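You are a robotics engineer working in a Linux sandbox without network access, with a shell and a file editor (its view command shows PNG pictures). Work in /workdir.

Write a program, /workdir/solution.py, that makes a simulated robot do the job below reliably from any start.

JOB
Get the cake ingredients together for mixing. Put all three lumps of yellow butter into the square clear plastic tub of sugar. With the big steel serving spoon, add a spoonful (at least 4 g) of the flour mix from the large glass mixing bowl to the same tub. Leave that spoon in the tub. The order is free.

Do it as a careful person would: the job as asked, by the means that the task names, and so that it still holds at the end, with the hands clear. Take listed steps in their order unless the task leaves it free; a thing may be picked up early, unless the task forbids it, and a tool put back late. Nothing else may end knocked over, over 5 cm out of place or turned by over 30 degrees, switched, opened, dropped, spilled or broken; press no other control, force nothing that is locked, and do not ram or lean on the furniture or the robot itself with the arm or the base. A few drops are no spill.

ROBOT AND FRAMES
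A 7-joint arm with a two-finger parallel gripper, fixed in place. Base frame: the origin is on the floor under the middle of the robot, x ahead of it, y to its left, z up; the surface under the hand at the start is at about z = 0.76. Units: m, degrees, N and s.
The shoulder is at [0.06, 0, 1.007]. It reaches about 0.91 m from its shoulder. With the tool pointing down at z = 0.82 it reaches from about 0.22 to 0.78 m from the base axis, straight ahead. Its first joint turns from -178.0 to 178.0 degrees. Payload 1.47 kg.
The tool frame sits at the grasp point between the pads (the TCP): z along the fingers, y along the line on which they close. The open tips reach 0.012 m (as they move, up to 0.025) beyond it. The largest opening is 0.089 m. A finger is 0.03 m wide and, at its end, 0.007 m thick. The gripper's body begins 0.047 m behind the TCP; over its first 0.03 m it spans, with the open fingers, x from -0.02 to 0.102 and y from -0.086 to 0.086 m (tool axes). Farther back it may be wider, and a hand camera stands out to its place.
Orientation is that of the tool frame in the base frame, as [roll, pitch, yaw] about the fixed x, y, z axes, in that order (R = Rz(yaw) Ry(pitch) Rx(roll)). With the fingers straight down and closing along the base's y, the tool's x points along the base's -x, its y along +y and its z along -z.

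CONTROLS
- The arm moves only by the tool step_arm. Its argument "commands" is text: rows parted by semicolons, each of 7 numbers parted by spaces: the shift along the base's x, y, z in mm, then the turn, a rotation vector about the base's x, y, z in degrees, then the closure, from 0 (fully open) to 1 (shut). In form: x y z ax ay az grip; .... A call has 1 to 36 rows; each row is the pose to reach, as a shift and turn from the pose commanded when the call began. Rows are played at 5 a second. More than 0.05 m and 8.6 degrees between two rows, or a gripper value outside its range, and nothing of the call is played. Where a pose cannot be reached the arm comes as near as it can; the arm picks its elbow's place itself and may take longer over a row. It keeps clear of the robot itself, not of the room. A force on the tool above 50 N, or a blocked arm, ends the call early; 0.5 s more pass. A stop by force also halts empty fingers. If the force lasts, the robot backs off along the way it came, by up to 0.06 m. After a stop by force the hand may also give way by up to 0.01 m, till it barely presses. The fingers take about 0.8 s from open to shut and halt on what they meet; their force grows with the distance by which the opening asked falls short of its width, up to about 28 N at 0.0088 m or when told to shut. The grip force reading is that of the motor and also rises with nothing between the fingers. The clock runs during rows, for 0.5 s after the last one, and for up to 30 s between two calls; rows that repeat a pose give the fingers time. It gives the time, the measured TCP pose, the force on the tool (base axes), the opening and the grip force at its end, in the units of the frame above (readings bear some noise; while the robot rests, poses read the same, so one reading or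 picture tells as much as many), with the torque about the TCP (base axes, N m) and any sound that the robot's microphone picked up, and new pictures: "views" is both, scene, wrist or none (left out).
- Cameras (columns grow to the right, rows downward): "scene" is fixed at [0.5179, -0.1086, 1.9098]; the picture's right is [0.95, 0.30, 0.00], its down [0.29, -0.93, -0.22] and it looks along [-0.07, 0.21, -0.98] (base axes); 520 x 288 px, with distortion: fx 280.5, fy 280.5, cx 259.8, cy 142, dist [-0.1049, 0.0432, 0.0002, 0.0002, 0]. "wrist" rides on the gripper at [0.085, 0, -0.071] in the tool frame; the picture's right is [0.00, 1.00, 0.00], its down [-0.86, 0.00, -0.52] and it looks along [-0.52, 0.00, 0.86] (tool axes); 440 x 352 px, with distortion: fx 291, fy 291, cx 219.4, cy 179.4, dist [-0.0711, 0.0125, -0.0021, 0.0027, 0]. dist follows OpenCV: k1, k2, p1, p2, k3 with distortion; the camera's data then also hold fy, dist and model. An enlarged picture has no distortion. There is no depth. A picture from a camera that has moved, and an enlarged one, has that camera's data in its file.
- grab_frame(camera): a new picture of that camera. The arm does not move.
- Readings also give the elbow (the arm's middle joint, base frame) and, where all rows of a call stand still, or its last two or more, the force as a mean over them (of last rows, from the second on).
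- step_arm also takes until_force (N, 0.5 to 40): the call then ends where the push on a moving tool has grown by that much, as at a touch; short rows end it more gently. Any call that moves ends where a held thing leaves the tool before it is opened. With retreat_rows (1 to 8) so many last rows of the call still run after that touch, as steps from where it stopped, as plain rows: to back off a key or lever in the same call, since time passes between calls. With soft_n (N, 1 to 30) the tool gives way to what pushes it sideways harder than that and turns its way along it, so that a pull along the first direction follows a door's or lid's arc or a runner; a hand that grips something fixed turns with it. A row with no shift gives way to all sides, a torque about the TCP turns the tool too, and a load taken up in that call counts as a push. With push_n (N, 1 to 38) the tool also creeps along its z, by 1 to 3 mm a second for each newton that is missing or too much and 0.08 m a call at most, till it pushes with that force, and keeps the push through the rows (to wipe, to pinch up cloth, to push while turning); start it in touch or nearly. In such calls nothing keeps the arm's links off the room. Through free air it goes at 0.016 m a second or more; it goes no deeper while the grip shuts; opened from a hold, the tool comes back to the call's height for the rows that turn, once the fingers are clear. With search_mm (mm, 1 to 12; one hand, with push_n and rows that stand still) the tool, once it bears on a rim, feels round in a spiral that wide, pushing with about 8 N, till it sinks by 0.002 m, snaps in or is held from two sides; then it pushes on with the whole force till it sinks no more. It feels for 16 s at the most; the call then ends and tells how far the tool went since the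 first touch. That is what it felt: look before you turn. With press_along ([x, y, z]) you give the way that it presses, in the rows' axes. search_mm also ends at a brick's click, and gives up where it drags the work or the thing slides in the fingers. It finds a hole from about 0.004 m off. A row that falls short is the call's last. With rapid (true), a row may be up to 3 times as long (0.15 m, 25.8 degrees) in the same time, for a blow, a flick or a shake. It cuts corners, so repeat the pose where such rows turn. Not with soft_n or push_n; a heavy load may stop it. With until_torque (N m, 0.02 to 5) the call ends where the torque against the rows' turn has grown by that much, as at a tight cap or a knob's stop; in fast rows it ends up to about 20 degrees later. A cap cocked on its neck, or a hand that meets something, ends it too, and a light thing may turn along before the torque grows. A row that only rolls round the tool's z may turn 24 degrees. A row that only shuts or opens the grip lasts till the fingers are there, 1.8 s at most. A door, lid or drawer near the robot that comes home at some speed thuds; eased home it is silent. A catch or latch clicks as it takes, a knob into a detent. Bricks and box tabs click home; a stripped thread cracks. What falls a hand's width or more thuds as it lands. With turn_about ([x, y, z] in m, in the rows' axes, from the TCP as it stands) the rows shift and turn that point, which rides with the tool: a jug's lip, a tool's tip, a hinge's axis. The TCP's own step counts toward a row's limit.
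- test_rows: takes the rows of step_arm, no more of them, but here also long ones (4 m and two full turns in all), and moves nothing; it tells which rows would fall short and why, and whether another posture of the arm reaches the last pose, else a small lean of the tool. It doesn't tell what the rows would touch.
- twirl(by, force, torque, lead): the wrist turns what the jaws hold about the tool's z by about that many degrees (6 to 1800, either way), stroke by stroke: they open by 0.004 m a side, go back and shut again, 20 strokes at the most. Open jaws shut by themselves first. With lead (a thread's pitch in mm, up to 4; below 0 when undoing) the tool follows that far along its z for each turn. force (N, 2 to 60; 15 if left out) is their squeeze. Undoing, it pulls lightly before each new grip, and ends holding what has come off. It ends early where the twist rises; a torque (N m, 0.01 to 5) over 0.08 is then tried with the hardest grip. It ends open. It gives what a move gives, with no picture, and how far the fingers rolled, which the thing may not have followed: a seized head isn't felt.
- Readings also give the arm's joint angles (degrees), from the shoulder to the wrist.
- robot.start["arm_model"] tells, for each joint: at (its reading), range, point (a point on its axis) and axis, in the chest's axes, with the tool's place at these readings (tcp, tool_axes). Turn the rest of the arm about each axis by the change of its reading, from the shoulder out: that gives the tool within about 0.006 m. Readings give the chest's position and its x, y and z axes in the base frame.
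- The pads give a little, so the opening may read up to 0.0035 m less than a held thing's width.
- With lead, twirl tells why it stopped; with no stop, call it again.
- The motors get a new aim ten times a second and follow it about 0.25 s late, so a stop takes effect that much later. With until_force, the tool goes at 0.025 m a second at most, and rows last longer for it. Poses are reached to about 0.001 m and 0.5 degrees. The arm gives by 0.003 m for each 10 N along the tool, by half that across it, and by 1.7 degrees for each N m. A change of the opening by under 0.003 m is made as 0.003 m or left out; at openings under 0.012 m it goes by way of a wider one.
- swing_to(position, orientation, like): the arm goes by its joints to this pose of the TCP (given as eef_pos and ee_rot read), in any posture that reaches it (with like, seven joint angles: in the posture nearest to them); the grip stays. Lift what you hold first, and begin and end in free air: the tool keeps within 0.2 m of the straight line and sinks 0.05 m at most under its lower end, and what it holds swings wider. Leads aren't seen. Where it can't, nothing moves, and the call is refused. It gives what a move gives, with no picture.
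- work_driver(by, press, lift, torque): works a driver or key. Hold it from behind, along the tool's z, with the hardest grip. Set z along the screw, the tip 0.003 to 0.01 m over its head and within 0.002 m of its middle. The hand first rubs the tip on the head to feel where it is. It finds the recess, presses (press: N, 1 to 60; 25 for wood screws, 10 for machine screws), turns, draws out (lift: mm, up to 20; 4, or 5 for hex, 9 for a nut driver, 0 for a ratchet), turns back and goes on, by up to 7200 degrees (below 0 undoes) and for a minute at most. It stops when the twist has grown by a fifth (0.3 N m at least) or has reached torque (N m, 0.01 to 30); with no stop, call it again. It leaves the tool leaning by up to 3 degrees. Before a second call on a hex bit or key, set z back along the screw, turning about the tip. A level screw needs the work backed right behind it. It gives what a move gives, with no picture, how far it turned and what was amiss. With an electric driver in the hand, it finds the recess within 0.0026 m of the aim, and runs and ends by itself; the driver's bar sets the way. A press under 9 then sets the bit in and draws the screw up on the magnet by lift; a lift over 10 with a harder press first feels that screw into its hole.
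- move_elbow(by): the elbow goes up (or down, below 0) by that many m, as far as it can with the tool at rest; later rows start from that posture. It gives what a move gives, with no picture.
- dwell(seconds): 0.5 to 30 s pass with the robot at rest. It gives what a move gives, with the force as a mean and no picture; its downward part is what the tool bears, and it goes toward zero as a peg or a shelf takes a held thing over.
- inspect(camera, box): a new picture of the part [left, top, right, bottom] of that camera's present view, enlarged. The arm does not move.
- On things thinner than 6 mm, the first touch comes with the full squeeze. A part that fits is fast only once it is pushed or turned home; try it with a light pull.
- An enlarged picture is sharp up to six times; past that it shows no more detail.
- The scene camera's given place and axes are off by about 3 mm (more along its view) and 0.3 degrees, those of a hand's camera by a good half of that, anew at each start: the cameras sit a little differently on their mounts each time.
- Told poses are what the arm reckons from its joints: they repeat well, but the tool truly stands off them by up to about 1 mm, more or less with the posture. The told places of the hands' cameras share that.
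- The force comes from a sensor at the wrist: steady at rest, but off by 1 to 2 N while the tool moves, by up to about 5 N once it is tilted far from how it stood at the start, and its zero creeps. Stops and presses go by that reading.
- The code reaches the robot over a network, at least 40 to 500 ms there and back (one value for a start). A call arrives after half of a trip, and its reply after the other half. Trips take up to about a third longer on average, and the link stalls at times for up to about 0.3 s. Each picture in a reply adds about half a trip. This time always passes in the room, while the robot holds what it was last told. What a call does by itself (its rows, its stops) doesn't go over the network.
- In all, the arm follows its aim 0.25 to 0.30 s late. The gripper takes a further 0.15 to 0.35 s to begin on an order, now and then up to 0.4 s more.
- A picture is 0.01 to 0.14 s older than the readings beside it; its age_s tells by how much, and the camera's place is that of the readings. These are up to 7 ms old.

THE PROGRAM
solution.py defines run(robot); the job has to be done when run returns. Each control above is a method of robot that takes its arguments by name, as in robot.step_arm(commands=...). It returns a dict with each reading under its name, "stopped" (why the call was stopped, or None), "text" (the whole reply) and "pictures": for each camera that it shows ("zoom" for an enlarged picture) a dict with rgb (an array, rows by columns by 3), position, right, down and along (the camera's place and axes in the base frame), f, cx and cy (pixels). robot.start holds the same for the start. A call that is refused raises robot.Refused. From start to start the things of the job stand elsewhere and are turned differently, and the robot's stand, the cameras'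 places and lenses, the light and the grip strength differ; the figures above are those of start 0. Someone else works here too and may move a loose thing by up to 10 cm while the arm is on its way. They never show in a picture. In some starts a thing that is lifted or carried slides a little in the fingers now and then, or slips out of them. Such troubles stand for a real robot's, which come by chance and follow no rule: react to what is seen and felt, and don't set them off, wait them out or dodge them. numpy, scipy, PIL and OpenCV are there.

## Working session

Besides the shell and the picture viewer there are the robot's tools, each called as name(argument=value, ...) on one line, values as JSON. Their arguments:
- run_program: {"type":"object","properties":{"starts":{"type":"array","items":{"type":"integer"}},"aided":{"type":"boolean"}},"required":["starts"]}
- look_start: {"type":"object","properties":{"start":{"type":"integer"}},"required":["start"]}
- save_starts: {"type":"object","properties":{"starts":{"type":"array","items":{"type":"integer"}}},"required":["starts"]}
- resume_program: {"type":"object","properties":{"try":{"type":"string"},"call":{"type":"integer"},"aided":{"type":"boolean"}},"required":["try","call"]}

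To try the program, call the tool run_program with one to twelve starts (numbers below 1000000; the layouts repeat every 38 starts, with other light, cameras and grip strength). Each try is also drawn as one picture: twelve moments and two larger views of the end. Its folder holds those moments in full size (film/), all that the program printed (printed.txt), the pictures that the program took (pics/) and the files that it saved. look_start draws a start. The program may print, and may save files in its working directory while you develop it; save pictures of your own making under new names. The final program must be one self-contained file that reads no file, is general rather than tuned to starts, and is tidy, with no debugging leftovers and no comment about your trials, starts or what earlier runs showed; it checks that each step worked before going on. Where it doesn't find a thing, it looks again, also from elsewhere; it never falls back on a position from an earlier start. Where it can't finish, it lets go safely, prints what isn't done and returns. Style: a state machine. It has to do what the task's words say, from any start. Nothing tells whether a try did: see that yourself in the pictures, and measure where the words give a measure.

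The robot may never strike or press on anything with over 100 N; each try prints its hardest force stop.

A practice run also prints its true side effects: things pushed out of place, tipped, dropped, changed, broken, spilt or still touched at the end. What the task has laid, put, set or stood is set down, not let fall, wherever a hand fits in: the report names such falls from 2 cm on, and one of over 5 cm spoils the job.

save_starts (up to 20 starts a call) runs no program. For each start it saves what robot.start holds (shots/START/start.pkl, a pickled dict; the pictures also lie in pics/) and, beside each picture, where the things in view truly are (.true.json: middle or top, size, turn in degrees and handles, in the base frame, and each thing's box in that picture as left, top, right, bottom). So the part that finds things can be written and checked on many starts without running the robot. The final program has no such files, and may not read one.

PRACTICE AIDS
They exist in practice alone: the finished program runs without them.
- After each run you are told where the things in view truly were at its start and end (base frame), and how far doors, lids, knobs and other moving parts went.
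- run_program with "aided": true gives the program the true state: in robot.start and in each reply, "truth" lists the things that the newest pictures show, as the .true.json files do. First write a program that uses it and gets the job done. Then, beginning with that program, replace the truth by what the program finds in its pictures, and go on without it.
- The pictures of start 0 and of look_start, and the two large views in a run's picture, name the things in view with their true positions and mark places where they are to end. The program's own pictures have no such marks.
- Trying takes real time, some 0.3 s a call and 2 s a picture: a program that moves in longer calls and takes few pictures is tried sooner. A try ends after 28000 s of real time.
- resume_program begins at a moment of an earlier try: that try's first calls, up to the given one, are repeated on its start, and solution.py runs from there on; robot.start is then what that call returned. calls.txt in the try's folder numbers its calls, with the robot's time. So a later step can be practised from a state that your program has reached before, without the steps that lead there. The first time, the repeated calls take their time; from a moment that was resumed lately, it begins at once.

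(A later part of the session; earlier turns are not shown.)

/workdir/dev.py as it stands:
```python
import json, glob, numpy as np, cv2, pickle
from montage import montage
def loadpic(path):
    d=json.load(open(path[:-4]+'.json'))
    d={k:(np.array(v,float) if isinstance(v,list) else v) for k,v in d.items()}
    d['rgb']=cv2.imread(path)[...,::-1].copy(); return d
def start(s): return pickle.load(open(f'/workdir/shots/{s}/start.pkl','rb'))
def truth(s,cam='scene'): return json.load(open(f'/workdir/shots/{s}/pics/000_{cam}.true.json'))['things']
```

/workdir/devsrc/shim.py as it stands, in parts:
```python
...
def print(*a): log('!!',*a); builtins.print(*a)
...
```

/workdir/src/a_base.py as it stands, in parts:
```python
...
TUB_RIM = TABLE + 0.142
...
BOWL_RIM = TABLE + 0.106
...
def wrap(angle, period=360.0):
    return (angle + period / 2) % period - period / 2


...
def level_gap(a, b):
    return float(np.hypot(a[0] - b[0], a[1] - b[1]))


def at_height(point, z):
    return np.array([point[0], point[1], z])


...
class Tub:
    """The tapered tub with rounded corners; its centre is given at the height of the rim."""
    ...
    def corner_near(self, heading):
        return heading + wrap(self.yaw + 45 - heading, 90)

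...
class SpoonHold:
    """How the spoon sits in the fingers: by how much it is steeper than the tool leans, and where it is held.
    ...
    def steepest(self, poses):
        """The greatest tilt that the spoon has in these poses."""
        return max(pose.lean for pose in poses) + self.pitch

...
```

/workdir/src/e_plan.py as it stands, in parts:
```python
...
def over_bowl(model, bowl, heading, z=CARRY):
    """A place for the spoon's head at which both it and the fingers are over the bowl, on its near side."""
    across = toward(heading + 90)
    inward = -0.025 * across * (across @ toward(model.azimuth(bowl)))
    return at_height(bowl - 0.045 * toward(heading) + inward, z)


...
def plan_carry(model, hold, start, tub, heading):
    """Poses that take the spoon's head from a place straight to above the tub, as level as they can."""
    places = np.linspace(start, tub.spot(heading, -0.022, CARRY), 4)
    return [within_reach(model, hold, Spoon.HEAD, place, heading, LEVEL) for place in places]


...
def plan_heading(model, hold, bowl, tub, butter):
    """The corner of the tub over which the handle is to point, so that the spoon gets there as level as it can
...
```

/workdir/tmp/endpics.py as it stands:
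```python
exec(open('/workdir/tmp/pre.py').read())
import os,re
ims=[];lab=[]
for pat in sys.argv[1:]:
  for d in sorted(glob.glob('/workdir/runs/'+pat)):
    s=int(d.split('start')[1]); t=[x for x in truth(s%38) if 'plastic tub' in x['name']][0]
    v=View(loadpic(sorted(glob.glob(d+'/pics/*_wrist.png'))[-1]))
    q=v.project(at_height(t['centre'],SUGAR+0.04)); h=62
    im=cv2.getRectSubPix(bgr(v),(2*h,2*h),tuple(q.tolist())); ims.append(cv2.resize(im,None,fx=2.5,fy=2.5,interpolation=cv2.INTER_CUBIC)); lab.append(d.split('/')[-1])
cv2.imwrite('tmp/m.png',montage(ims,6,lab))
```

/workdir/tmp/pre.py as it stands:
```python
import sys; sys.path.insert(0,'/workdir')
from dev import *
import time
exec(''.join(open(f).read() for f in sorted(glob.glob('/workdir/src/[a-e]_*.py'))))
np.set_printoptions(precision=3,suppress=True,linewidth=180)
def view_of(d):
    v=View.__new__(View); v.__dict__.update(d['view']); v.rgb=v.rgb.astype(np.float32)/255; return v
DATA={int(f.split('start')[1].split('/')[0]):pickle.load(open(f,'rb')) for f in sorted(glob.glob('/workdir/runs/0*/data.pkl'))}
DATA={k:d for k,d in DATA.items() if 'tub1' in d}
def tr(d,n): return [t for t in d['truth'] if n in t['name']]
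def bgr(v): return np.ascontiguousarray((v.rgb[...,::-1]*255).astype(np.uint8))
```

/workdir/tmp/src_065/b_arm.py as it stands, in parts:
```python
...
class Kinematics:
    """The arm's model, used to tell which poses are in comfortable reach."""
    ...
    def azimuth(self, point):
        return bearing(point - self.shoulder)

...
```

run_program(starts=[31,34,69,72,0,1,2,3])

```text
start 31: the program ran to its end; ended at 280 s after 102 calls; force stops 0; side effects: none; picture: runs/069_start31/film.png
truly, at the start (base frame, m): butter piece middle [0.123, 0.603, 0.784], turned 51.0 degrees; clear plastic tub middle [0.345, 0.61, 0.831], turned -29.0 degrees; butter piece middle [0.016, 0.876, 0.789], turned -89.0 degrees; butter piece middle [0.076, 0.556, 0.782], turned -152.0 degrees; steel serving spoon middle [0.539, 0.525, 0.833], turned -128.0 degrees; large glass mixing bowl middle [0.51, 0.486, 0.813], turned -45.0 degrees
truly, at the end (base frame, m): butter piece middle [0.123, 0.603, 0.784], turned 51.0 degrees; clear plastic tub middle [0.345, 0.61, 0.831], turned -29.0 degrees; butter piece middle [0.016, 0.876, 0.789], turned -89.0 degrees; butter piece middle [0.076, 0.556, 0.782], turned -152.0 degrees; steel serving spoon middle [0.335, 0.642, 0.86], turned -75.0 degrees; large glass mixing bowl middle [0.51, 0.486, 0.813], turned -45.0 degrees; salt mill plunger middle [0.259, 0.826, 0.878], slid to -0.0 (shut 0.0, open 0.016); baking powder lid middle [0.56, 0.634, 0.857], turned -60.0 degrees; white baking powder tub middle [0.56, 0.634, 0.81], turned -60.0 degrees; steel salt mill middle [0.259, 0.826, 0.812], turned -45.0 degrees; strawberry middle [0.364, 0.803, 0.781], turned 53.0 degrees; strawberry middle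 [0.426, 0.8, 0.788], turned -123.0 degrees; gold butter wrapper middle [0.493, 0.707, 0.788], turned -67.0 degrees; strawberry middle [0.402, 0.795, 0.78], turned -89.0 degrees; strawberry middle [0.399, 0.823, 0.784], turned -17.0 degrees; strawberry middle [0.43, 0.84, 0.804], turned -63.0 degrees
truly, parts that move: salt mill plunger slides from 0 (shut) to 16 (open) mm: -0 at the start, -0 to -0 on the way, -0 at the end
forced refills 2
WEIGH [-0.7, -0.66, -0.68] [-0.64, -0.64, -0.64] [-0.47, -0.47, -0.46] grams 4 control 18 refills 3 pitch 8.0
Done: the butter, a spoonful of flour and the spoon are in the tub.

start 34: the program ran to its end; ended at 222 s after 87 calls; force stops 0; side effects: none; picture: runs/069_start34/film.png
truly, at the start (base frame, m): butter piece middle [0.598, 0.402, 0.784], turned -29.0 degrees; clear plastic tub middle [0.678, 0.144, 0.831], turned 112.0 degrees; butter piece middle [0.602, 0.478, 0.789], turned 23.0 degrees; butter piece middle [0.596, 0.299, 0.782], turned 64.0 degrees; steel serving spoon middle [0.752, -0.06, 0.833], turned -173.0 degrees; large glass mixing bowl middle [0.704, -0.067, 0.813], turned -90.0 degrees
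truly, at the end (base frame, m): butter piece middle [0.598, 0.402, 0.784], turned -29.0 degrees; clear plastic tub middle [0.678, 0.144, 0.831], turned 112.0 degrees; butter piece middle [0.602, 0.478, 0.789], turned 23.0 degrees; butter piece middle [0.596, 0.299, 0.782], turned 64.0 degrees; steel serving spoon middle [0.691, 0.173, 0.865], turned -112.0 degrees; large glass mixing bowl middle [0.704, -0.067, 0.813], turned -90.0 degrees; salt mill plunger middle [0.768, 0.351, 0.878], slid to -0.0 (shut 0.0, open 0.016); baking powder lid middle [0.844, 0.002, 0.857], turned -105.0 degrees; steel salt mill middle [0.768, 0.351, 0.812], turned -90.0 degrees; white baking powder tub middle [0.844, 0.002, 0.81], turned -105.0 degrees; strawberry middle [0.826, 0.26, 0.781], turned 8.0 degrees; strawberry middle [0.867, 0.214, 0.788], turned -168.0 degrees; strawberry middle [0.847, 0.228, 0.78], turned -134.0 degrees; gold butter wrapper middle [0.848, 0.101, 0.788], turned -112.0 degrees; strawberry middle [0.898, 0.24, 0.804], turned -108.0 degrees; strawberry middle [0.864, 0.249, 0.784], turned -62.0 degrees
truly, parts that move: salt mill plunger slides from 0 (shut) to 16 (open) mm: -0 at the start, -0 to -0 on the way, -0 at the end
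forced refills 2
WEIGH [-0.7, -0.68, -0.69] [-0.45, -0.45, -0.45] [-0.59, -0.59, -0.62] grams 24 control -15 refills 2 pitch 10.5
Done: the butter, a spoonful of flour and the spoon are in the tub.

start 69: the program ran to its end; ended at 267 s after 102 calls; force stops 0; side effects: none; picture: runs/069_start69/film.png
truly, at the start (base frame, m): butter piece middle [0.123, 0.603, 0.784], turned 51.0 degrees; clear plastic tub middle [0.345, 0.61, 0.831], turned -29.0 degrees; butter piece middle [0.016, 0.876, 0.789], turned -89.0 degrees; butter piece middle [0.076, 0.556, 0.782], turned -152.0 degrees; steel serving spoon middle [0.539, 0.525, 0.833], turned -128.0 degrees; large glass mixing bowl middle [0.51, 0.486, 0.813], turned -45.0 degrees
truly, at the end (base frame, m): butter piece middle [0.123, 0.603, 0.784], turned 51.0 degrees; clear plastic tub middle [0.345, 0.61, 0.831], turned -29.0 degrees; butter piece middle [0.016, 0.876, 0.789], turned -89.0 degrees; butter piece middle [0.076, 0.556, 0.782], turned -152.0 degrees; steel serving spoon middle [0.334, 0.645, 0.862], turned -75.0 degrees; large glass mixing bowl middle [0.51, 0.486, 0.813], turned -45.0 degrees; salt mill plunger middle [0.259, 0.826, 0.878], slid to -0.0 (shut 0.0, open 0.016); baking powder lid middle [0.56, 0.634, 0.857], turned -60.0 degrees; white baking powder tub middle [0.56, 0.634, 0.81], turned -60.0 degrees; steel salt mill middle [0.259, 0.826, 0.812], turned -45.0 degrees; strawberry middle [0.364, 0.803, 0.781], turned 53.0 degrees; strawberry middle [0.426, 0.8, 0.788], turned -123.0 degrees; strawberry middle [0.402, 0.795, 0.78], turned -89.0 degrees; gold butter wrapper middle [0.493, 0.707, 0.788], turned -67.0 degrees; strawberry middle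 [0.43, 0.84, 0.804], turned -63.0 degrees; strawberry middle [0.399, 0.823, 0.784], turned -17.0 degrees
truly, parts that move: salt mill plunger slides from 0 (shut) to 16 (open) mm: -0 at the start, -0 to -0 on the way, -0 at the end
forced refills 2
WEIGH [-0.92, -0.93, -0.91] [-0.89, -0.93, -0.94] [-0.93, -0.91, -0.92] grams 0 control -0 refills 3 pitch 11.5
Done: the butter, a spoonful of flour and the spoon are in the tub.

start 72: the program ran to its end; ended at 216 s after 87 calls; force stops 0; side effects: none; picture: runs/069_start72/film.png
truly, at the start (base frame, m): butter piece middle [0.598, 0.402, 0.784], turned -29.0 degrees; clear plastic tub middle [0.678, 0.144, 0.831], turned 112.0 degrees; butter piece middle [0.602, 0.478, 0.789], turned 23.0 degrees; butter piece middle [0.596, 0.298, 0.782], turned 64.0 degrees; steel serving spoon middle [0.752, -0.06, 0.833], turned -173.0 degrees; large glass mixing bowl middle [0.704, -0.067, 0.813], turned -90.0 degrees
truly, at the end (base frame, m): butter piece middle [0.598, 0.402, 0.784], turned -29.0 degrees; clear plastic tub middle [0.678, 0.144, 0.831], turned 112.0 degrees; butter piece middle [0.602, 0.478, 0.789], turned 23.0 degrees; butter piece middle [0.596, 0.298, 0.782], turned 64.0 degrees; steel serving spoon middle [0.69, 0.17, 0.86], turned -113.0 degrees; large glass mixing bowl middle [0.704, -0.067, 0.813], turned -90.0 degrees; salt mill plunger middle [0.768, 0.35, 0.878], slid to -0.0 (shut 0.0, open 0.016); steel salt mill middle [0.768, 0.35, 0.812], turned -90.0 degrees; baking powder lid middle [0.844, 0.002, 0.857], turned -105.0 degrees; strawberry middle [0.826, 0.26, 0.781], turned 8.0 degrees; strawberry middle [0.857, 0.301, 0.797], turned -40.0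 degrees; strawberry middle [0.877, 0.275, 0.804], turned 44.0 degrees; strawberry middle [0.847, 0.228, 0.78], turned -134.0 degrees; strawberry middle [0.844, 0.278, 0.784], turned 71.0 degrees; strawberry middle [0.867, 0.214, 0.788], turned -168.0 degrees; strawberry middle [0.898, 0.24, 0.804], turned -108.0 degrees
truly, parts that move: salt mill plunger slides from 0 (shut) to 16 (open) mm: -0 at the start, -0 to -0 on the way, -0 at the end
forced refills 2
WEIGH [-1.18, -1.2, -1.2] [-1.11, -1.12, -1.11] [-0.86, -0.85, -0.81] grams 8 control 28 refills 2 pitch 14.5
Done: the butter, a spoonful of flour and the spoon are in the tub.

start 0: the program ran to its end; ended at 325 s after 124 calls; force stops 0; side effects: none; picture: runs/069_start0/film.png
truly, at the start (base frame, m): butter piece middle [0.321, 0.377, 0.784], turned 103.0 degrees; clear plastic tub middle [0.593, 0.16, 0.831], turned 107.0 degrees; butter piece middle [0.673, 0.537, 0.789], turned -97.0 degrees; butter piece middle [0.437, 0.208, 0.782], turned -145.0 degrees; steel serving spoon middle [0.702, -0.06, 0.833], turned -173.0 degrees; large glass mixing bowl middle [0.654, -0.067, 0.813], turned -90.0 degrees
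truly, at the end (base frame, m): butter piece middle [0.321, 0.377, 0.784], turned 103.0 degrees; clear plastic tub middle [0.593, 0.16, 0.831], turned 107.0 degrees; butter piece middle [0.673, 0.537, 0.789], turned -97.0 degrees; butter piece middle [0.437, 0.208, 0.782], turned -145.0 degrees; steel serving spoon middle [0.609, 0.188, 0.866], turned -117.0 degrees; large glass mixing bowl middle [0.654, -0.067, 0.813], turned -90.0 degrees; salt mill plunger middle [0.718, 0.351, 0.878], slid to -0.0 (shut 0.0, open 0.016); baking powder lid middle [0.794, 0.002, 0.857], turned -105.0 degrees; steel salt mill middle [0.718, 0.351, 0.812], turned -90.0 degrees; strawberry middle [0.776, 0.26, 0.781], turned 8.0 degrees; strawberry middle [0.797, 0.228, 0.78], turned -134.0 degrees; strawberry middle [0.817, 0.214, 0.788], turned -168.0 degrees; strawberry middle [0.794, 0.278, 0.784], turned 71.0 degrees; white baking powder tub middle [0.794, 0.002, 0.81], turned -105.0 degrees; gold butter wrapper middle [0.798, 0.101, 0.788], turned -112.0 degrees; strawberry middle [0.814, 0.249, 0.784], turned -62.0 degrees
truly, parts that move: salt mill plunger slides from 0 (shut) to 16 (open) mm: -0 at the start, -0 to -0 on the way, -0 at the end
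forced refills 0
refill: the held thing slipped
WEIGH [-1.21, -1.21, -1.24] [-0.96, -0.97, -0.99] [-1.03, -1.03, -1.08] grams 25 control -7 refills 4 pitch 8.0
Done: the butter, a spoonful of flour and the spoon are in the tub.

start 1: the program ran to its end; ended at 135 s after 51 calls; force stops 0; side effects: none; picture: runs/069_start1/film.png
truly, at the start (base frame, m): butter piece middle [0.582, 0.056, 0.784], turned 80.0 degrees; clear plastic tub middle [0.564, 0.229, 0.831], turned 91.0 degrees; butter piece middle [0.426, 0.171, 0.789], turned 54.0 degrees; butter piece middle [0.507, 0.385, 0.782], turned 13.0 degrees; steel serving spoon middle [0.702, -0.11, 0.833], turned -173.0 degrees; large glass mixing bowl middle [0.654, -0.117, 0.813], turned -90.0 degrees
truly, at the end (base frame, m): butter piece middle [0.582, 0.056, 0.784], turned 80.0 degrees; clear plastic tub middle [0.564, 0.229, 0.831], turned 91.0 degrees; butter piece middle [0.426, 0.171, 0.789], turned 54.0 degrees; butter piece middle [0.507, 0.385, 0.782], turned 13.0 degrees; steel serving spoon middle [0.588, 0.253, 0.863], turned -134.0 degrees; large glass mixing bowl middle [0.654, -0.117, 0.813], turned -90.0 degrees; salt mill plunger middle [0.718, 0.3, 0.878], slid to -0.0 (shut 0.0, open 0.016); steel salt mill middle [0.718, 0.3, 0.812], turned -90.0 degrees; strawberry middle [0.776, 0.21, 0.781], turned 8.0 degrees; strawberry middle [0.78, 0.254, 0.781], turned 33.0 degrees; strawberry middle [0.807, 0.251, 0.797], turned -40.0 degrees; strawberry middle [0.794, 0.228, 0.784], turned 71.0 degrees; strawberry middle [0.827, 0.225, 0.804], turned 44.0 degrees; strawberry middle [0.797, 0.178, 0.78], turned -134.0 degrees; strawberry middle [0.814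, 0.199, 0.784], turned -62.0 degrees; strawberry middle [0.806, 0.278, 0.78], turned -70.0 degrees
truly, parts that move: salt mill plunger slides from 0 (shut) to 16 (open) mm: -0 at the start, -0 to -0 on the way, -0 at the end
forced refills 0
WEIGH [-0.9, -0.89, -0.9] [-0.73, -0.73, -0.74] [-0.88, -0.91, -0.9] grams 17 control -17 refills 0 pitch 16.0
Done: the butter, a spoonful of flour and the spoon are in the tub.

start 2: the program ran to its end; ended at 224 s after 84 calls; force stops 0; side effects: none; picture: runs/069_start2/film.png
truly, at the start (base frame, m): butter piece middle [0.562, 0.408, 0.784], turned 121.0 degrees; clear plastic tub middle [0.496, 0.191, 0.831], turned 58.0 degrees; butter piece middle [0.316, 0.279, 0.789], turned -64.0 degrees; butter piece middle [0.655, 0.262, 0.782], turned -24.0 degrees; steel serving spoon middle [0.702, -0.11, 0.833], turned -173.0 degrees; large glass mixing bowl middle [0.654, -0.117, 0.813], turned -90.0 degrees
truly, at the end (base frame, m): butter piece middle [0.562, 0.408, 0.784], turned 121.0 degrees; clear plastic tub middle [0.496, 0.191, 0.831], turned 58.0 degrees; butter piece middle [0.316, 0.279, 0.789], turned -64.0 degrees; butter piece middle [0.655, 0.262, 0.782], turned -24.0 degrees; steel serving spoon middle [0.504, 0.159, 0.865], turned 105.0 degrees; large glass mixing bowl middle [0.654, -0.117, 0.813], turned -90.0 degrees; salt mill plunger middle [0.718, 0.3, 0.878], slid to -0.0 (shut 0.0, open 0.016); steel salt mill middle [0.718, 0.3, 0.812], turned -90.0 degrees; strawberry middle [0.776, 0.21, 0.781], turned 8.0 degrees; strawberry middle [0.78, 0.254, 0.781], turned 33.0 degrees; strawberry middle [0.794, 0.228, 0.784], turned 71.0 degrees; strawberry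 middle [0.807, 0.251, 0.797], turned -40.0 degrees; strawberry middle [0.797, 0.178, 0.78], turned -134.0 degrees
truly, parts that move: salt mill plunger slides from 0 (shut) to 16 (open) mm: -0 at the start, -0 to -0 on the way, -0 at the end
forced refills 2
WEIGH [-0.73, -0.77, -0.79] [-0.44, -0.47, -0.48] [-0.89, -0.87, -0.89] grams 31 control -43 refills 2 pitch 15.0
Done: the butter, a spoonful of flour and the spoon are in the tub.

start 3: the program ran to its end; ended at 187 s after 67 calls; force stops 0; side effects: none; picture: runs/069_start3/film.png
truly, at the start (base frame, m): butter piece middle [0.565, 0.407, 0.784], turned 69.0 degrees; clear plastic tub middle [0.555, 0.093, 0.831], turned 40.0 degrees; butter piece middle [0.49, 0.414, 0.789], turned 73.0 degrees; butter piece middle [0.621, 0.222, 0.782], turned -11.0 degrees; steel serving spoon middle [0.702, -0.11, 0.833], turned -173.0 degrees; large glass mixing bowl middle [0.654, -0.117, 0.813], turned -90.0 degrees
truly, at the end (base frame, m): butter piece middle [0.565, 0.407, 0.784], turned 69.0 degrees; clear plastic tub middle [0.555, 0.093, 0.831], turned 40.0 degrees; butter piece middle [0.49, 0.414, 0.789], turned 73.0 degrees; butter piece middle [0.621, 0.222, 0.782], turned -11.0 degrees; steel serving spoon middle [0.552, 0.061, 0.864], turned 85.0 degrees; large glass mixing bowl middle [0.654, -0.117, 0.813], turned -90.0 degrees; salt mill plunger middle [0.718, 0.3, 0.878], slid to -0.0 (shut 0.0, open 0.016); baking powder lid middle [0.794, -0.048, 0.857], turned -105.0 degrees; steel salt mill middle [0.718, 0.3, 0.812], turned -90.0 degrees; strawberry middle [0.776, 0.21, 0.781], turned 8.0 degrees; white baking powder tub middle [0.794, -0.048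, 0.81], turned -105.0 degrees; strawberry middle [0.797, 0.178, 0.78], turned -134.0 degrees; gold butter wrapper middle [0.798, 0.051, 0.788], turned -112.0 degrees; strawberry middle [0.817, 0.164, 0.788], turned -168.0 degrees; strawberry middle [0.794, 0.228, 0.784], turned 71.0 degrees; strawberry middle [0.814, 0.199, 0.784], turned -62.0 degrees
truly, parts that move: salt mill plunger slides from 0 (shut) to 16 (open) mm: -0 at the start, -0 to -0 on the way, -0 at the end
forced refills 1
WEIGH [-0.62, -0.6, -0.62] [-0.27, -0.29, -0.27] [-0.41, -0.4, -0.36] grams 34 control -12 refills 1 pitch 12.0
Done: the butter, a spoonful of flour and the spoon are in the tub.
```

```bash
cd /workdir; python tmp/endpics.py '069*'; grep -h "STATE\|->\|!!" runs/069_start0/log.txt | cut -c1-180 | paste - - | sed -n 3,40p
```

```text
STATE grip_spoon cpu 13.9	   -> SpoonHold(pitch=np.float64(6.0), station=np.float64(0.016))
STATE scoop cpu 14.0	   -> SpoonHold(pitch=np.float64(6.0), station=np.float64(0.016))
STATE refill cpu 14.2	!! refill: the held thing slipped
STATE recover cpu 14.3	   -> 
STATE survey cpu 14.3	   -> (Tub(centre=array([0.596, 0.153, 0.902]), yaw=np.float64(16.842642823440244)), array([ 0.654, -0.068,  0.866]), None, 0)
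STATE size_up_spoon cpu 15.4	   -> (array([ 0.654, -0.068,  0.866]), Spoon(centre=array([ 0.658, -0.164,  0.857]), heading=np.float64(274.44520922028715), tilt=np.float64(43.71368729288469)))
STATE grip_spoon cpu 22.9	   -> SpoonHold(pitch=np.float64(6.0), station=np.float64(0.056))
STATE refill cpu 23.0	   -> 
STATE size_up_spoon cpu 23.2	   -> (array([ 0.654, -0.068,  0.866]), Spoon(centre=array([ 0.736, -0.093,  0.852]), heading=np.float64(345.3420837441114), tilt=np.float64(33.87205991331467)))
STATE grip_spoon cpu 30.8	   -> SpoonHold(pitch=np.float64(6.0), station=np.float64(0.066))
STATE refill cpu 30.9	   -> 
STATE size_up_spoon cpu 31.0	   -> (array([ 0.654, -0.068,  0.866]), Spoon(centre=array([ 0.657, -0.148,  0.846]), heading=np.float64(273.01339280922684), tilt=np.float64(39.00264243164372)))
STATE grip_spoon cpu 39.0	   -> SpoonHold(pitch=np.float64(6.0), station=np.float64(0.076))
STATE refill cpu 39.1	   -> 
STATE size_up_spoon cpu 39.2	   -> (array([ 0.654, -0.068,  0.866]), Spoon(centre=array([ 0.716, -0.087,  0.839]), heading=np.float64(343.3415833115904), tilt=np.float64(35.6807210436616)))
STATE grip_spoon cpu 47.3	   -> SpoonHold(pitch=np.float64(6.0), station=np.float64(0.016))
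STATE scoop cpu 47.4	   -> SpoonHold(pitch=np.float64(8.5), station=0.016)
STATE level_spoon cpu 47.6	   -> SpoonHold(pitch=np.float64(8.5), station=0.016)
STATE carry_spoon cpu 48.1	   -> (Tub(centre=array([0.596, 0.162, 0.902]), yaw=np.float64(17.793658846323936)), SpoonHold(pitch=np.float64(8.0), station=0.016))
STATE pour cpu 48.7	   -> True
STATE leave_spoon cpu 48.8	   -> 
STATE check cpu 49.5	   -> 
!! Done: the butter, a spoonful of flour and the spoon are in the tub.	
```

View /workdir/tmp/m.png

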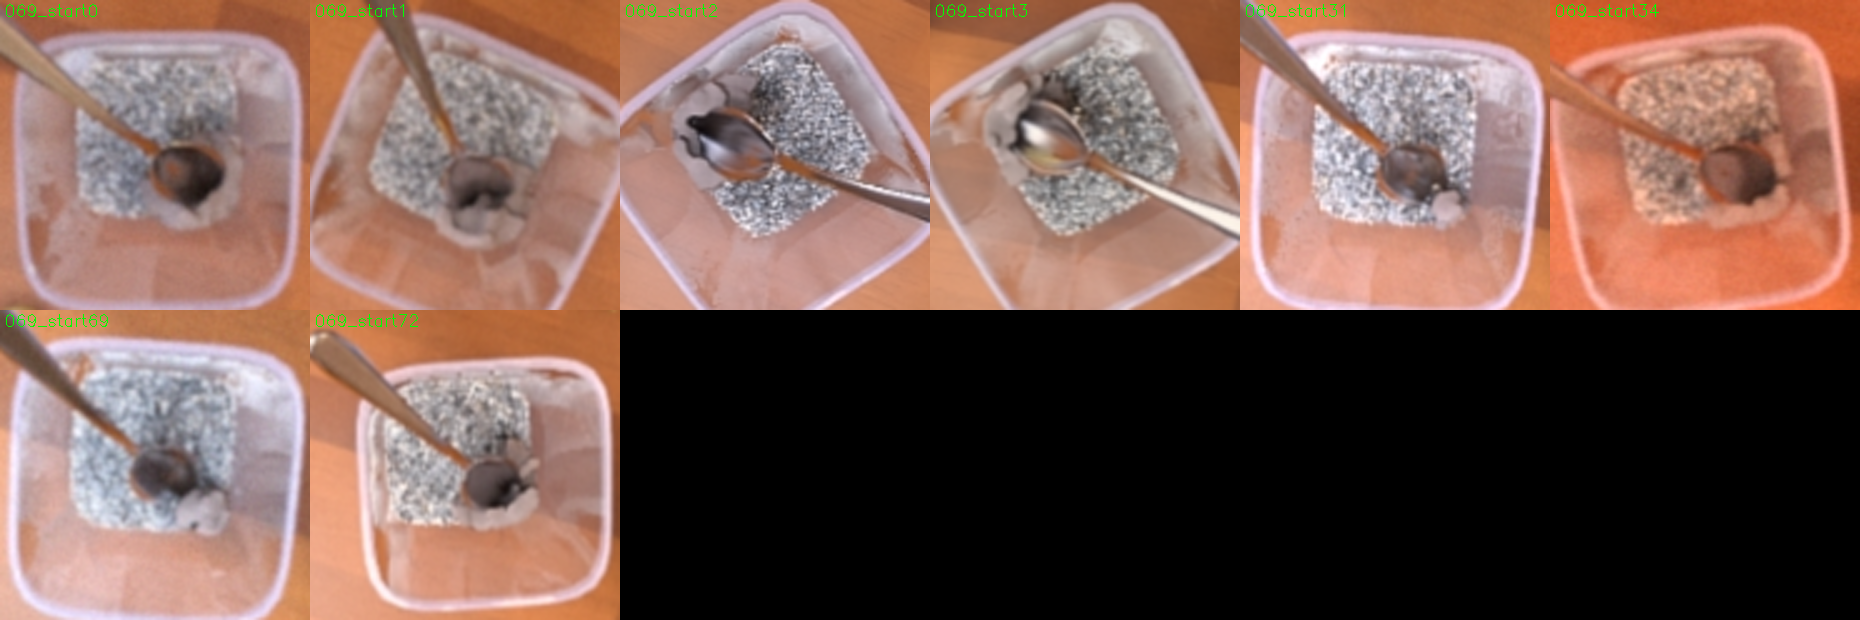

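```bash
cd /workdir; cat tmp/pre.py; grep -v "grab_frame\|inspect" runs/068_start31/log.txt | cut -c1-170 | sed -n '14,60p'; cat tmp/t_plans.py | head -40
```

```text
import sys; sys.path.insert(0,'/workdir')
from dev import *
import time
exec(''.join(open(f).read() for f in sorted(glob.glob('/workdir/src/[a-e]_*.py'))))
np.set_printoptions(precision=3,suppress=True,linewidth=180)
def view_of(d):
    v=View.__new__(View); v.__dict__.update(d['view']); v.rgb=v.rgb.astype(np.float32)/255; return v
DATA={int(f.split('start')[1].split('/')[0]):pickle.load(open(f,'rb')) for f in sorted(glob.glob('/workdir/runs/0*/data.pkl'))}
DATA={k:d for k,d in DATA.items() if 'tub1' in d}
def tr(d,n): return [t for t in d['truth'] if n in t['name']]
def bgr(v): return np.ascontiguousarray((v.rgb[...,::-1]*255).astype(np.uint8))
STATE scoop cpu 18.7
  14 step_arm t45.3 p[0.5274, 0.5109, 0.8883] rot[179.8, 1.1, 52.0] F[-0.5, 0.2, -1.1] gap 0.0088 sq 27.9 ask 0.0000 q[41, 56, 15, 47, -12, 80, 0] 
   -> SpoonHold(pitch=np.float64(12.0), station=0.016)
STATE level_spoon cpu 19.0
   -> SpoonHold(pitch=np.float64(12.0), station=0.016)
STATE refill cpu 20.4
  16 step_arm t54.8 p[0.5775, 0.44, 0.9502] rot[-180.0, -40.2, -32.5] F[-0.4, -0.1, -0.5] gap 0.0088 sq 27.9 ask 0.0000 q[61, 40, -13, 72, -34, 68, 97] 
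  17 step_arm t58.8 p[0.5503, 0.457, 0.882] rot[180.0, -40.0, -32.5] F[-0.1, 0.1, 0.6] gap 0.0088 sq 27.5 ask 0.0000 q[63, 44, -13, 76, -36, 63, 104] 
  18 step_arm t61.1 p[0.5385, 0.4646, 0.8544] rot[-180.0, -21.8, -32.7] F[-0.2, -0.5, -0.5] gap 0.0088 sq 27.6 ask 0.0000 q[54, 44, -4, 75, -22, 60, 94] 
  19 step_arm t62.4 p[0.5384, 0.4648, 0.8546] rot[-180.0, -21.9, -32.7] F[-0.5, 0.0, 0.1] gap 0.0304 sq 0.1 ask 0.0300 q[54, 44, -4, 75, -22, 60, 94] 
  20 step_arm t64.7 p[0.5291, 0.4714, 0.9027] rot[-180.0, -21.9, -32.7] F[-0.5, -0.2, -0.2] gap 0.0304 sq 0.0 ask 0.0300 q[55, 41, -4, 72, -21, 66, 93] 
  21 step_arm t67.3 p[0.5293, 0.4707, 0.9921] rot[-180.0, -21.9, -32.6] F[-0.2, 0.0, 0.1] gap 0.0304 sq 0.0 ask 0.0300 q[55, 39, -4, 61, -20, 79, 88] 
   -> 
STATE size_up_spoon cpu 20.5
  22 step_arm t71.1 p[0.5137, 0.4916, 1.1036] rot[180.0, -19.9, 47.3] F[-0.3, -0.2, -0.2] gap 0.0884 sq 0.0 ask 0.0888 q[38, 24, 14, 69, -7, 67, 3] 
  24 step_arm t77.5 p[0.557, 0.406, 1.0604] rot[180.0, -19.9, 39.4] F[-0.3, -0.6, 0.2] gap 0.0884 sq 0.1 ask 0.0888 q[30, 17, 11, 87, -4, 56, 2] 
  26 step_arm t79.8 p[0.5998, 0.474, 1.0601] rot[-179.8, -20.1, 41.2] F[-0.3, -0.6, 0.2] gap 0.0884 sq 0.1 ask 0.0888 q[35, 36, 11, 58, -7, 66, 3] 
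   -> (array([0.508, 0.485, 0.866]), Spoon(centre=array([0.549, 0.457, 0.838]), heading=np.float64(328.23515269672873), tilt=np.float64(30.88889440916985)))
STATE grip_spoon cpu 29.8
  28 step_arm t89.3 p[0.525, 0.4717, 0.8946] rot[180.0, -24.9, -31.8] F[0.0, -0.1, -0.1] gap 0.0299 sq 0.0 ask 0.0300 q[58, 40, -8, 75, -22, 64, 94] 
  29 step_arm t92.3 p[0.5429, 0.4606, 0.8494] rot[180.0, -24.9, -31.8] F[-0.7, -0.1, -0.1] gap 0.0299 sq 0.0 ask 0.0300 q[57, 44, -8, 77, -22, 58, 94] 
  30 step_arm t93.8 p[0.5428, 0.4608, 0.8492] rot[180.0, -24.9, -31.9] F[-0.3, 0.3, 0.2] gap 0.0083 sq 27.4 ask 0.0000 q[57, 44, -8, 77, -22, 58, 94] 
   -> SpoonHold(pitch=np.float64(6.0), station=np.float64(0.016))
STATE scoop cpu 29.9
  31 step_arm t97.4 p[0.5367, 0.4641, 0.888] rot[179.7, 1.2, -31.7] F[-0.1, -0.1, -0.5] gap 0.0083 sq 27.9 ask 0.0000 q[42, 45, 4, 65, -1, 71, 76] 
   -> SpoonHold(pitch=np.float64(5.0), station=0.016)
STATE level_spoon cpu 30.2
  33 step_arm t106.1 p[0.4773, 0.5177, 0.9744] rot[180.0, 3.0, 106.1] F[0.0, -0.2, -0.6] gap 0.0083 sq 27.6 ask 0.0000 q[40, 49, 28, 46, -23, 90, -46] 
   -> SpoonHold(pitch=np.float64(7.0), station=0.016)
STATE carry_spoon cpu 31.0
  35 step_arm t110.2 p[0.3362, 0.6675, 1.0007] rot[180.0, -13.0, 106.0] F[0.0, 0.3, -0.6] gap 0.0083 sq 28.3 ask 0.0000 q[54, 55, 32, 36, -19, 82, -34] 
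   -> (Tub(centre=array([0.346, 0.61 , 0.902]), yaw=np.float64(-28.985111046131536)), SpoonHold(pitch=np.float64(7.0), station=0.016))
STATE pour cpu 31.8
  37 step_arm t116.7 p[0.3421, 0.6234, 0.9645] rot[179.7, -53.0, 106.1] F[-0.3, -0.1, -0.5] gap 0.0083 sq 27.6 ask 0.0000 q[5, 46, 66, 106, 3, 16, -60] 
  38 dwell t118.4 p[0.3421, 0.6234, 0.9645] rot[179.7, -52.9, 106.1] F[-0.28, -0.09, -0.5] M[0.03, -0.02, 0.0] gap 0.0083 sq 28.1 q[5, 46, 66, 106, 3, 16, -60] 
   -> True
STATE leave_spoon cpu 32.3
  40 step_arm t121.3 p[0.342, 0.6254, 0.9531] rot[180.0, -43.2, 106.0] F[-0.2, 0.0, -0.1] gap 0.0083 sq 27.8 ask 0.0000 q[14, 40, 57, 100, 0, 25, -52] 
  41 step_arm t124.9 p[0.3415, 0.6253, 0.8875] rot[180.0, -43.2, 106.0] F[0.0, 0.1, -0.2] gap 0.0083 sq 27.8 ask 0.0000 q[16, 46, 53, 102, -2, 18, -55] 
  42 step_arm t126.3 p[0.3405, 0.6282, 0.8855] rot[-179.8, -41.0, 105.9] F[-0.1, -0.2, 0.1] gap 0.0083 sq 27.7 ask 0.0000 q[18, 45, 51, 101, -2, 20, -53] 
  43 step_arm t127.8 p[0.341, 0.6294, 0.8857] rot[-179.8, -41.1, 105.9] F[-0.4, -0.2, 0.0] gap 0.0304 sq 0.1 ask 0.0300 q[19, 45, 51, 100, -3, 20, -52] 
  44 step_arm t130.0 p[0.3459, 0.6097, 0.9276] rot[-179.8, -41.1, 105.9] F[-0.2, 0.1, 0.1] gap 0.0304 sq 0.1 ask 0.0300 q[13, 40, 56, 103, 0, 24, -53] 
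  45 step_arm t132.5 p[0.3461, 0.6098, 1.018] rot[-179.8, -41.1, 105.9] F[-0.1, -0.1, -0.2] gap 0.0304 sq 0.1 ask 0.0300 q[10, 33, 60, 97, 2, 35, -50] 
   -> 
STATE check cpu 32.9
  46 step_arm t135.4 p[0.3479, 0.615, 1.1197] rot[180.0, -20.0, 64.6] F[-0.1, -0.1, 0.1] gap 0.0889 sq 0.0 ask 0.0888 q[44, 31, 35, 61, -20, 73, 9] 
   -> 
exec(open('/workdir/tmp/pre.py').read())
from multiprocessing import Pool
old={}; exec(''.join(open(f).read() for f in sorted(glob.glob('src/[a-d]_*.py')))+open('tmp/e_plan_old.py').read(),old)
model=Kinematics(pickle.load(open('shots/5/start.pkl','rb')))
S=pickle.load(open('tmp/set.pkl','rb')); jobs={}; scene=None; prev=None
for o in S:
    if o['kind']=='grab_frame scene': scene=o['f']
    if o['state']=='size_up_lump': prev=o['f']
    if o['state']=='grip_lump':
        l=eval(o['lump']); jobs[(o['layout'],round(l.centre[0]/0.02),round(l.centre[1]/0.02))]=(scene,prev,o['lump'],o['layout'])
def one(j):
    sc,w,l,k=j; l=eval(l); T=truth(k); t=[x for x in T if 'plastic tub' in x['name']][0]; tub=Tub(at_height(t['centre'],TUB_RIM),t['yaw'])
    bowl=np.array([x for x in T if 'glass mixing' in x['name']][0]['centre']); views=[View(loadpic(sc)),View(loadpic(w))]; r=[w[5:17],l.centre.round(2).tolist()]
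    for fn in (old['plan_lump_grip'],plan_lump_grip):
        try:
            g=fn(model,l,views,tub,bowl); r.append((round(wrap(g.pose.heading-model.azimuth(l.centre))),round(g.pose.lean),round(float(g.width),3),round(float(tub.clearance(g.pose.to_base(wrist_points())).min()),3)))
        except Exception as e: r.append(str(e))
    return r
if __name__=='__main__':
    with Pool(2) as p: R=p.map(one,list(jobs.values()))
    print(len(R))
    for r in R:
        if r[2]!=r[3]: print(r)
```

```bash
cd /workdir; cat > tmp/t_tilt.py <<'E'
exec(open('/workdir/tmp/pre.py').read())
from multiprocessing import Pool
model=Kinematics(pickle.load(open('shots/5/start.pkl','rb')))
def one(k):
    T=truth(k); t=[x for x in T if 'plastic tub' in x['name']][0]; tub=Tub(at_height(t['centre'],TUB_RIM),t['yaw'])
    bowl=at_height([x for x in T if 'glass mixing' in x['name']][0]['centre'],BOWL_RIM); out=[]
    for pitch in (6,12,18,25):
        hold=SpoonHold(pitch); t0=time.process_time()
        h=plan_heading(model,hold,bowl,tub,np.zeros((0,3)))
        if h is None: out.append('   none    '); continue
        tilt=hold.steepest(plan_carry(model,hold,over_bowl(model,bowl,h),tub,h))
        c=tub.corner_near(h); t2=hold.steepest(plan_carry(model,hold,over_bowl(model,bowl,c),tub,c)[-1:])
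        out.append('%4.0f%+3.0f %2.0f/%2.0f'%(wrap(c-model.azimuth(tub.centre)),wrap(h-c),tilt,t2))
    return '%2d r%.2f %.2f | '%(k,level_gap(tub.centre,model.shoulder),level_gap(bowl,model.shoulder))+' | '.join(out)+' %.1fs'%(time.process_time()-t0)
if __name__=='__main__':
    with Pool(2) as p: print('\n'.join(p.map(one,range(38))))
E
python tmp/t_tilt.py
```

```text
 0 r0.56 0.60 |   45 +0  2/ 2 |   45 +0  2/ 2 |   45 +0  2/ 2 |   45 +0  5/ 5 0.3s
 1 r0.55 0.61 |   22 +0  2/ 2 |   22 +0  2/ 2 |   22 +0  5/ 5 |   22 +0 11/11 0.3s
 2 r0.48 0.61 | -101 +0  2/ 2 | -101 +0  2/ 2 | -101 +0  2/ 2 | -101 +0  2/ 2 0.2s
 3 r0.50 0.61 | -106 +0  2/ 2 | -106 +0  2/ 2 | -106 +0  2/ 2 | -106 +0  2/ 2 0.2s
 4 r0.45 0.60 |  -79 +0  2/ 2 |  -79 +0  2/ 2 |  -79 +0  2/ 2 |  -79 +0  5/ 2 0.2s
 5 r0.51 0.64 | -113 +0  2/ 2 | -113 +0  2/ 2 | -113 +0  2/ 2 | -113 +0  2/ 2 0.3s
 6 r0.47 0.65 |   31 +0  2/ 2 |   31 +0  5/ 2 | -149 +0  2/ 2 | -149 +0  2/ 2 0.4s
 7 r0.45 0.61 |   66 +0  2/ 2 |   66 +0  2/ 2 |   66 +0  2/ 2 |   66 +0  2/ 2 0.2s
 8 r0.45 0.60 |  -84 +0  2/ 2 |  -84 +0  2/ 2 |  -84 +0  2/ 2 |  -84 +0  5/ 2 0.2s
 9 r0.41 0.65 | -109 +0  2/ 2 | -109 +0  2/ 2 | -109 +0  2/ 2 | -109 +0  2/ 2 0.3s
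10 r0.47 0.64 | -104 +0  2/ 2 | -104 +0  2/ 2 | -104 +0  2/ 2 | -104 +0  2/ 2 0.3s
11 r0.61 0.60 |  -86 +0  2/ 2 |  -86 +0  2/ 2 |  -86 +0  2/ 2 |  -86 +0  5/ 2 0.4s
12 r0.55 0.61 |  -90 +0  2/ 2 |  -90 +0  2/ 2 |  -90 +0  2/ 2 |  -90 +0  2/ 2 0.3s
13 r0.54 0.61 |   20 +0  2/ 2 |   20 +0  2/ 2 |   20 +0  2/ 2 |  110 +0  2/ 2 0.3s
14 r0.49 0.65 |   64 +0  2/ 2 |   64 +0  2/ 2 |   64 +0  2/ 2 |   64 +0  2/ 2 0.3s
15 r0.43 0.65 | -103 +0  2/ 2 | -103 +0  2/ 2 | -103 +0  2/ 2 | -103 +0  2/ 2 0.3s
16 r0.37 0.61 |  -70 +0  2/ 2 |  -70 +0  2/ 2 |  -70 +0  2/ 2 |  110 +0  2/ 2 0.2s
17 r0.55 0.60 |   52 +0  2/ 2 |   52 +0  2/ 2 |   52 +0  2/ 2 |   52 +0  2/ 2 0.2s
18 r0.54 0.61 |   32 +0  2/ 2 |   32 +0  2/ 2 |   32 +0  2/ 2 | -148 +0  2/ 2 0.2s
19 r0.39 0.61 |   52 +0  2/ 2 |   52 +0  2/ 2 |   52 +0  2/ 2 |   52 +0  2/ 2 0.2s
20 r0.46 0.59 |   35 +0  2/ 2 |   35 +0  2/ 2 |   35 +0  2/ 2 |   35 +0  2/ 2 0.2s
21 r0.48 0.65 |   25 +0  2/ 2 |  115 +0  2/ 2 |  115 +0  2/ 2 |  115 +0  2/ 2 0.3s
22 r0.48 0.65 |   39 +0  2/ 2 |   39 +0  2/ 2 | -141 +0  2/ 2 | -141 +0  2/ 2 0.3s
23 r0.57 0.59 |   51 +0  2/ 2 |   51 +0  2/ 2 |   51 +0  2/ 2 | -129 +0  2/ 2 0.3s
24 r0.55 0.61 |  -73 +0  2/ 2 |  -73 +0  2/ 2 |  -73 +0  2/ 2 |  107 +0  2/ 2 0.3s
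25 r0.46 0.60 |   32 +0  2/ 2 |   32 +0  2/ 2 |   32 +0  2/ 2 |   32 +0  2/ 2 0.2s
26 r0.58 0.60 |   29 +0  2/ 2 |   29 +0  2/ 2 |  -61 +0  5/ 2 |  119 +0  2/ 2 0.3s
27 r0.38 0.60 |   29 +0  2/ 2 |   29 +0  2/ 2 |   29 +0  2/ 2 |   29 +0  2/ 2 0.2s
28 r0.59 0.59 |   36 +0  2/ 2 |  -54 +0  2/ 2 |  -54 +0  5/ 2 |  -54 +0 14/11 0.8s
29 r0.55 0.59 |  -98 +0  2/ 2 |  -98 +0  2/ 2 |  -98 +0  2/ 2 |  -98 +0  2/ 2 0.3s
30 r0.43 0.65 |  -82 +0  2/ 2 |  -82 +0  2/ 2 |   98 +0  2/ 2 |   98 +0  2/ 2 0.3s
31 r0.67 0.66 |   41 +0 17/17 |   41 +0 23/23 |   41 +0 29/29 |    none     1.0s
32 r0.54 0.65 |   43 +0  2/ 2 |   43 +0  2/ 2 |   43 +0  2/ 2 | -137 +0  2/ 2 0.3s
33 r0.51 0.60 |   24 +0  2/ 2 |   24 +0  2/ 2 |   24 +0  2/ 2 |   24 +0  2/ 2 0.1s
34 r0.63 0.65 |   54 +0  2/ 2 |   54 +0 11/11 |   54 +0 17/17 |   54 +0 26/26 1.2s
35 r0.41 0.63 | -120 +0  2/ 2 | -120 +0  2/ 2 | -120 +0  2/ 2 | -120 +0  2/ 2 0.2s
36 r0.40 0.60 |  -85 +0  2/ 2 |  -85 +0  2/ 2 |  -85 +0  2/ 2 |  -85 +0  2/ 2 0.2s
37 r0.65 0.66 |  -69 +0  5/ 5 |  -69 +0 11/11 |  -69 +0 20/20 |  -69 +0 29/29 1.8s
```

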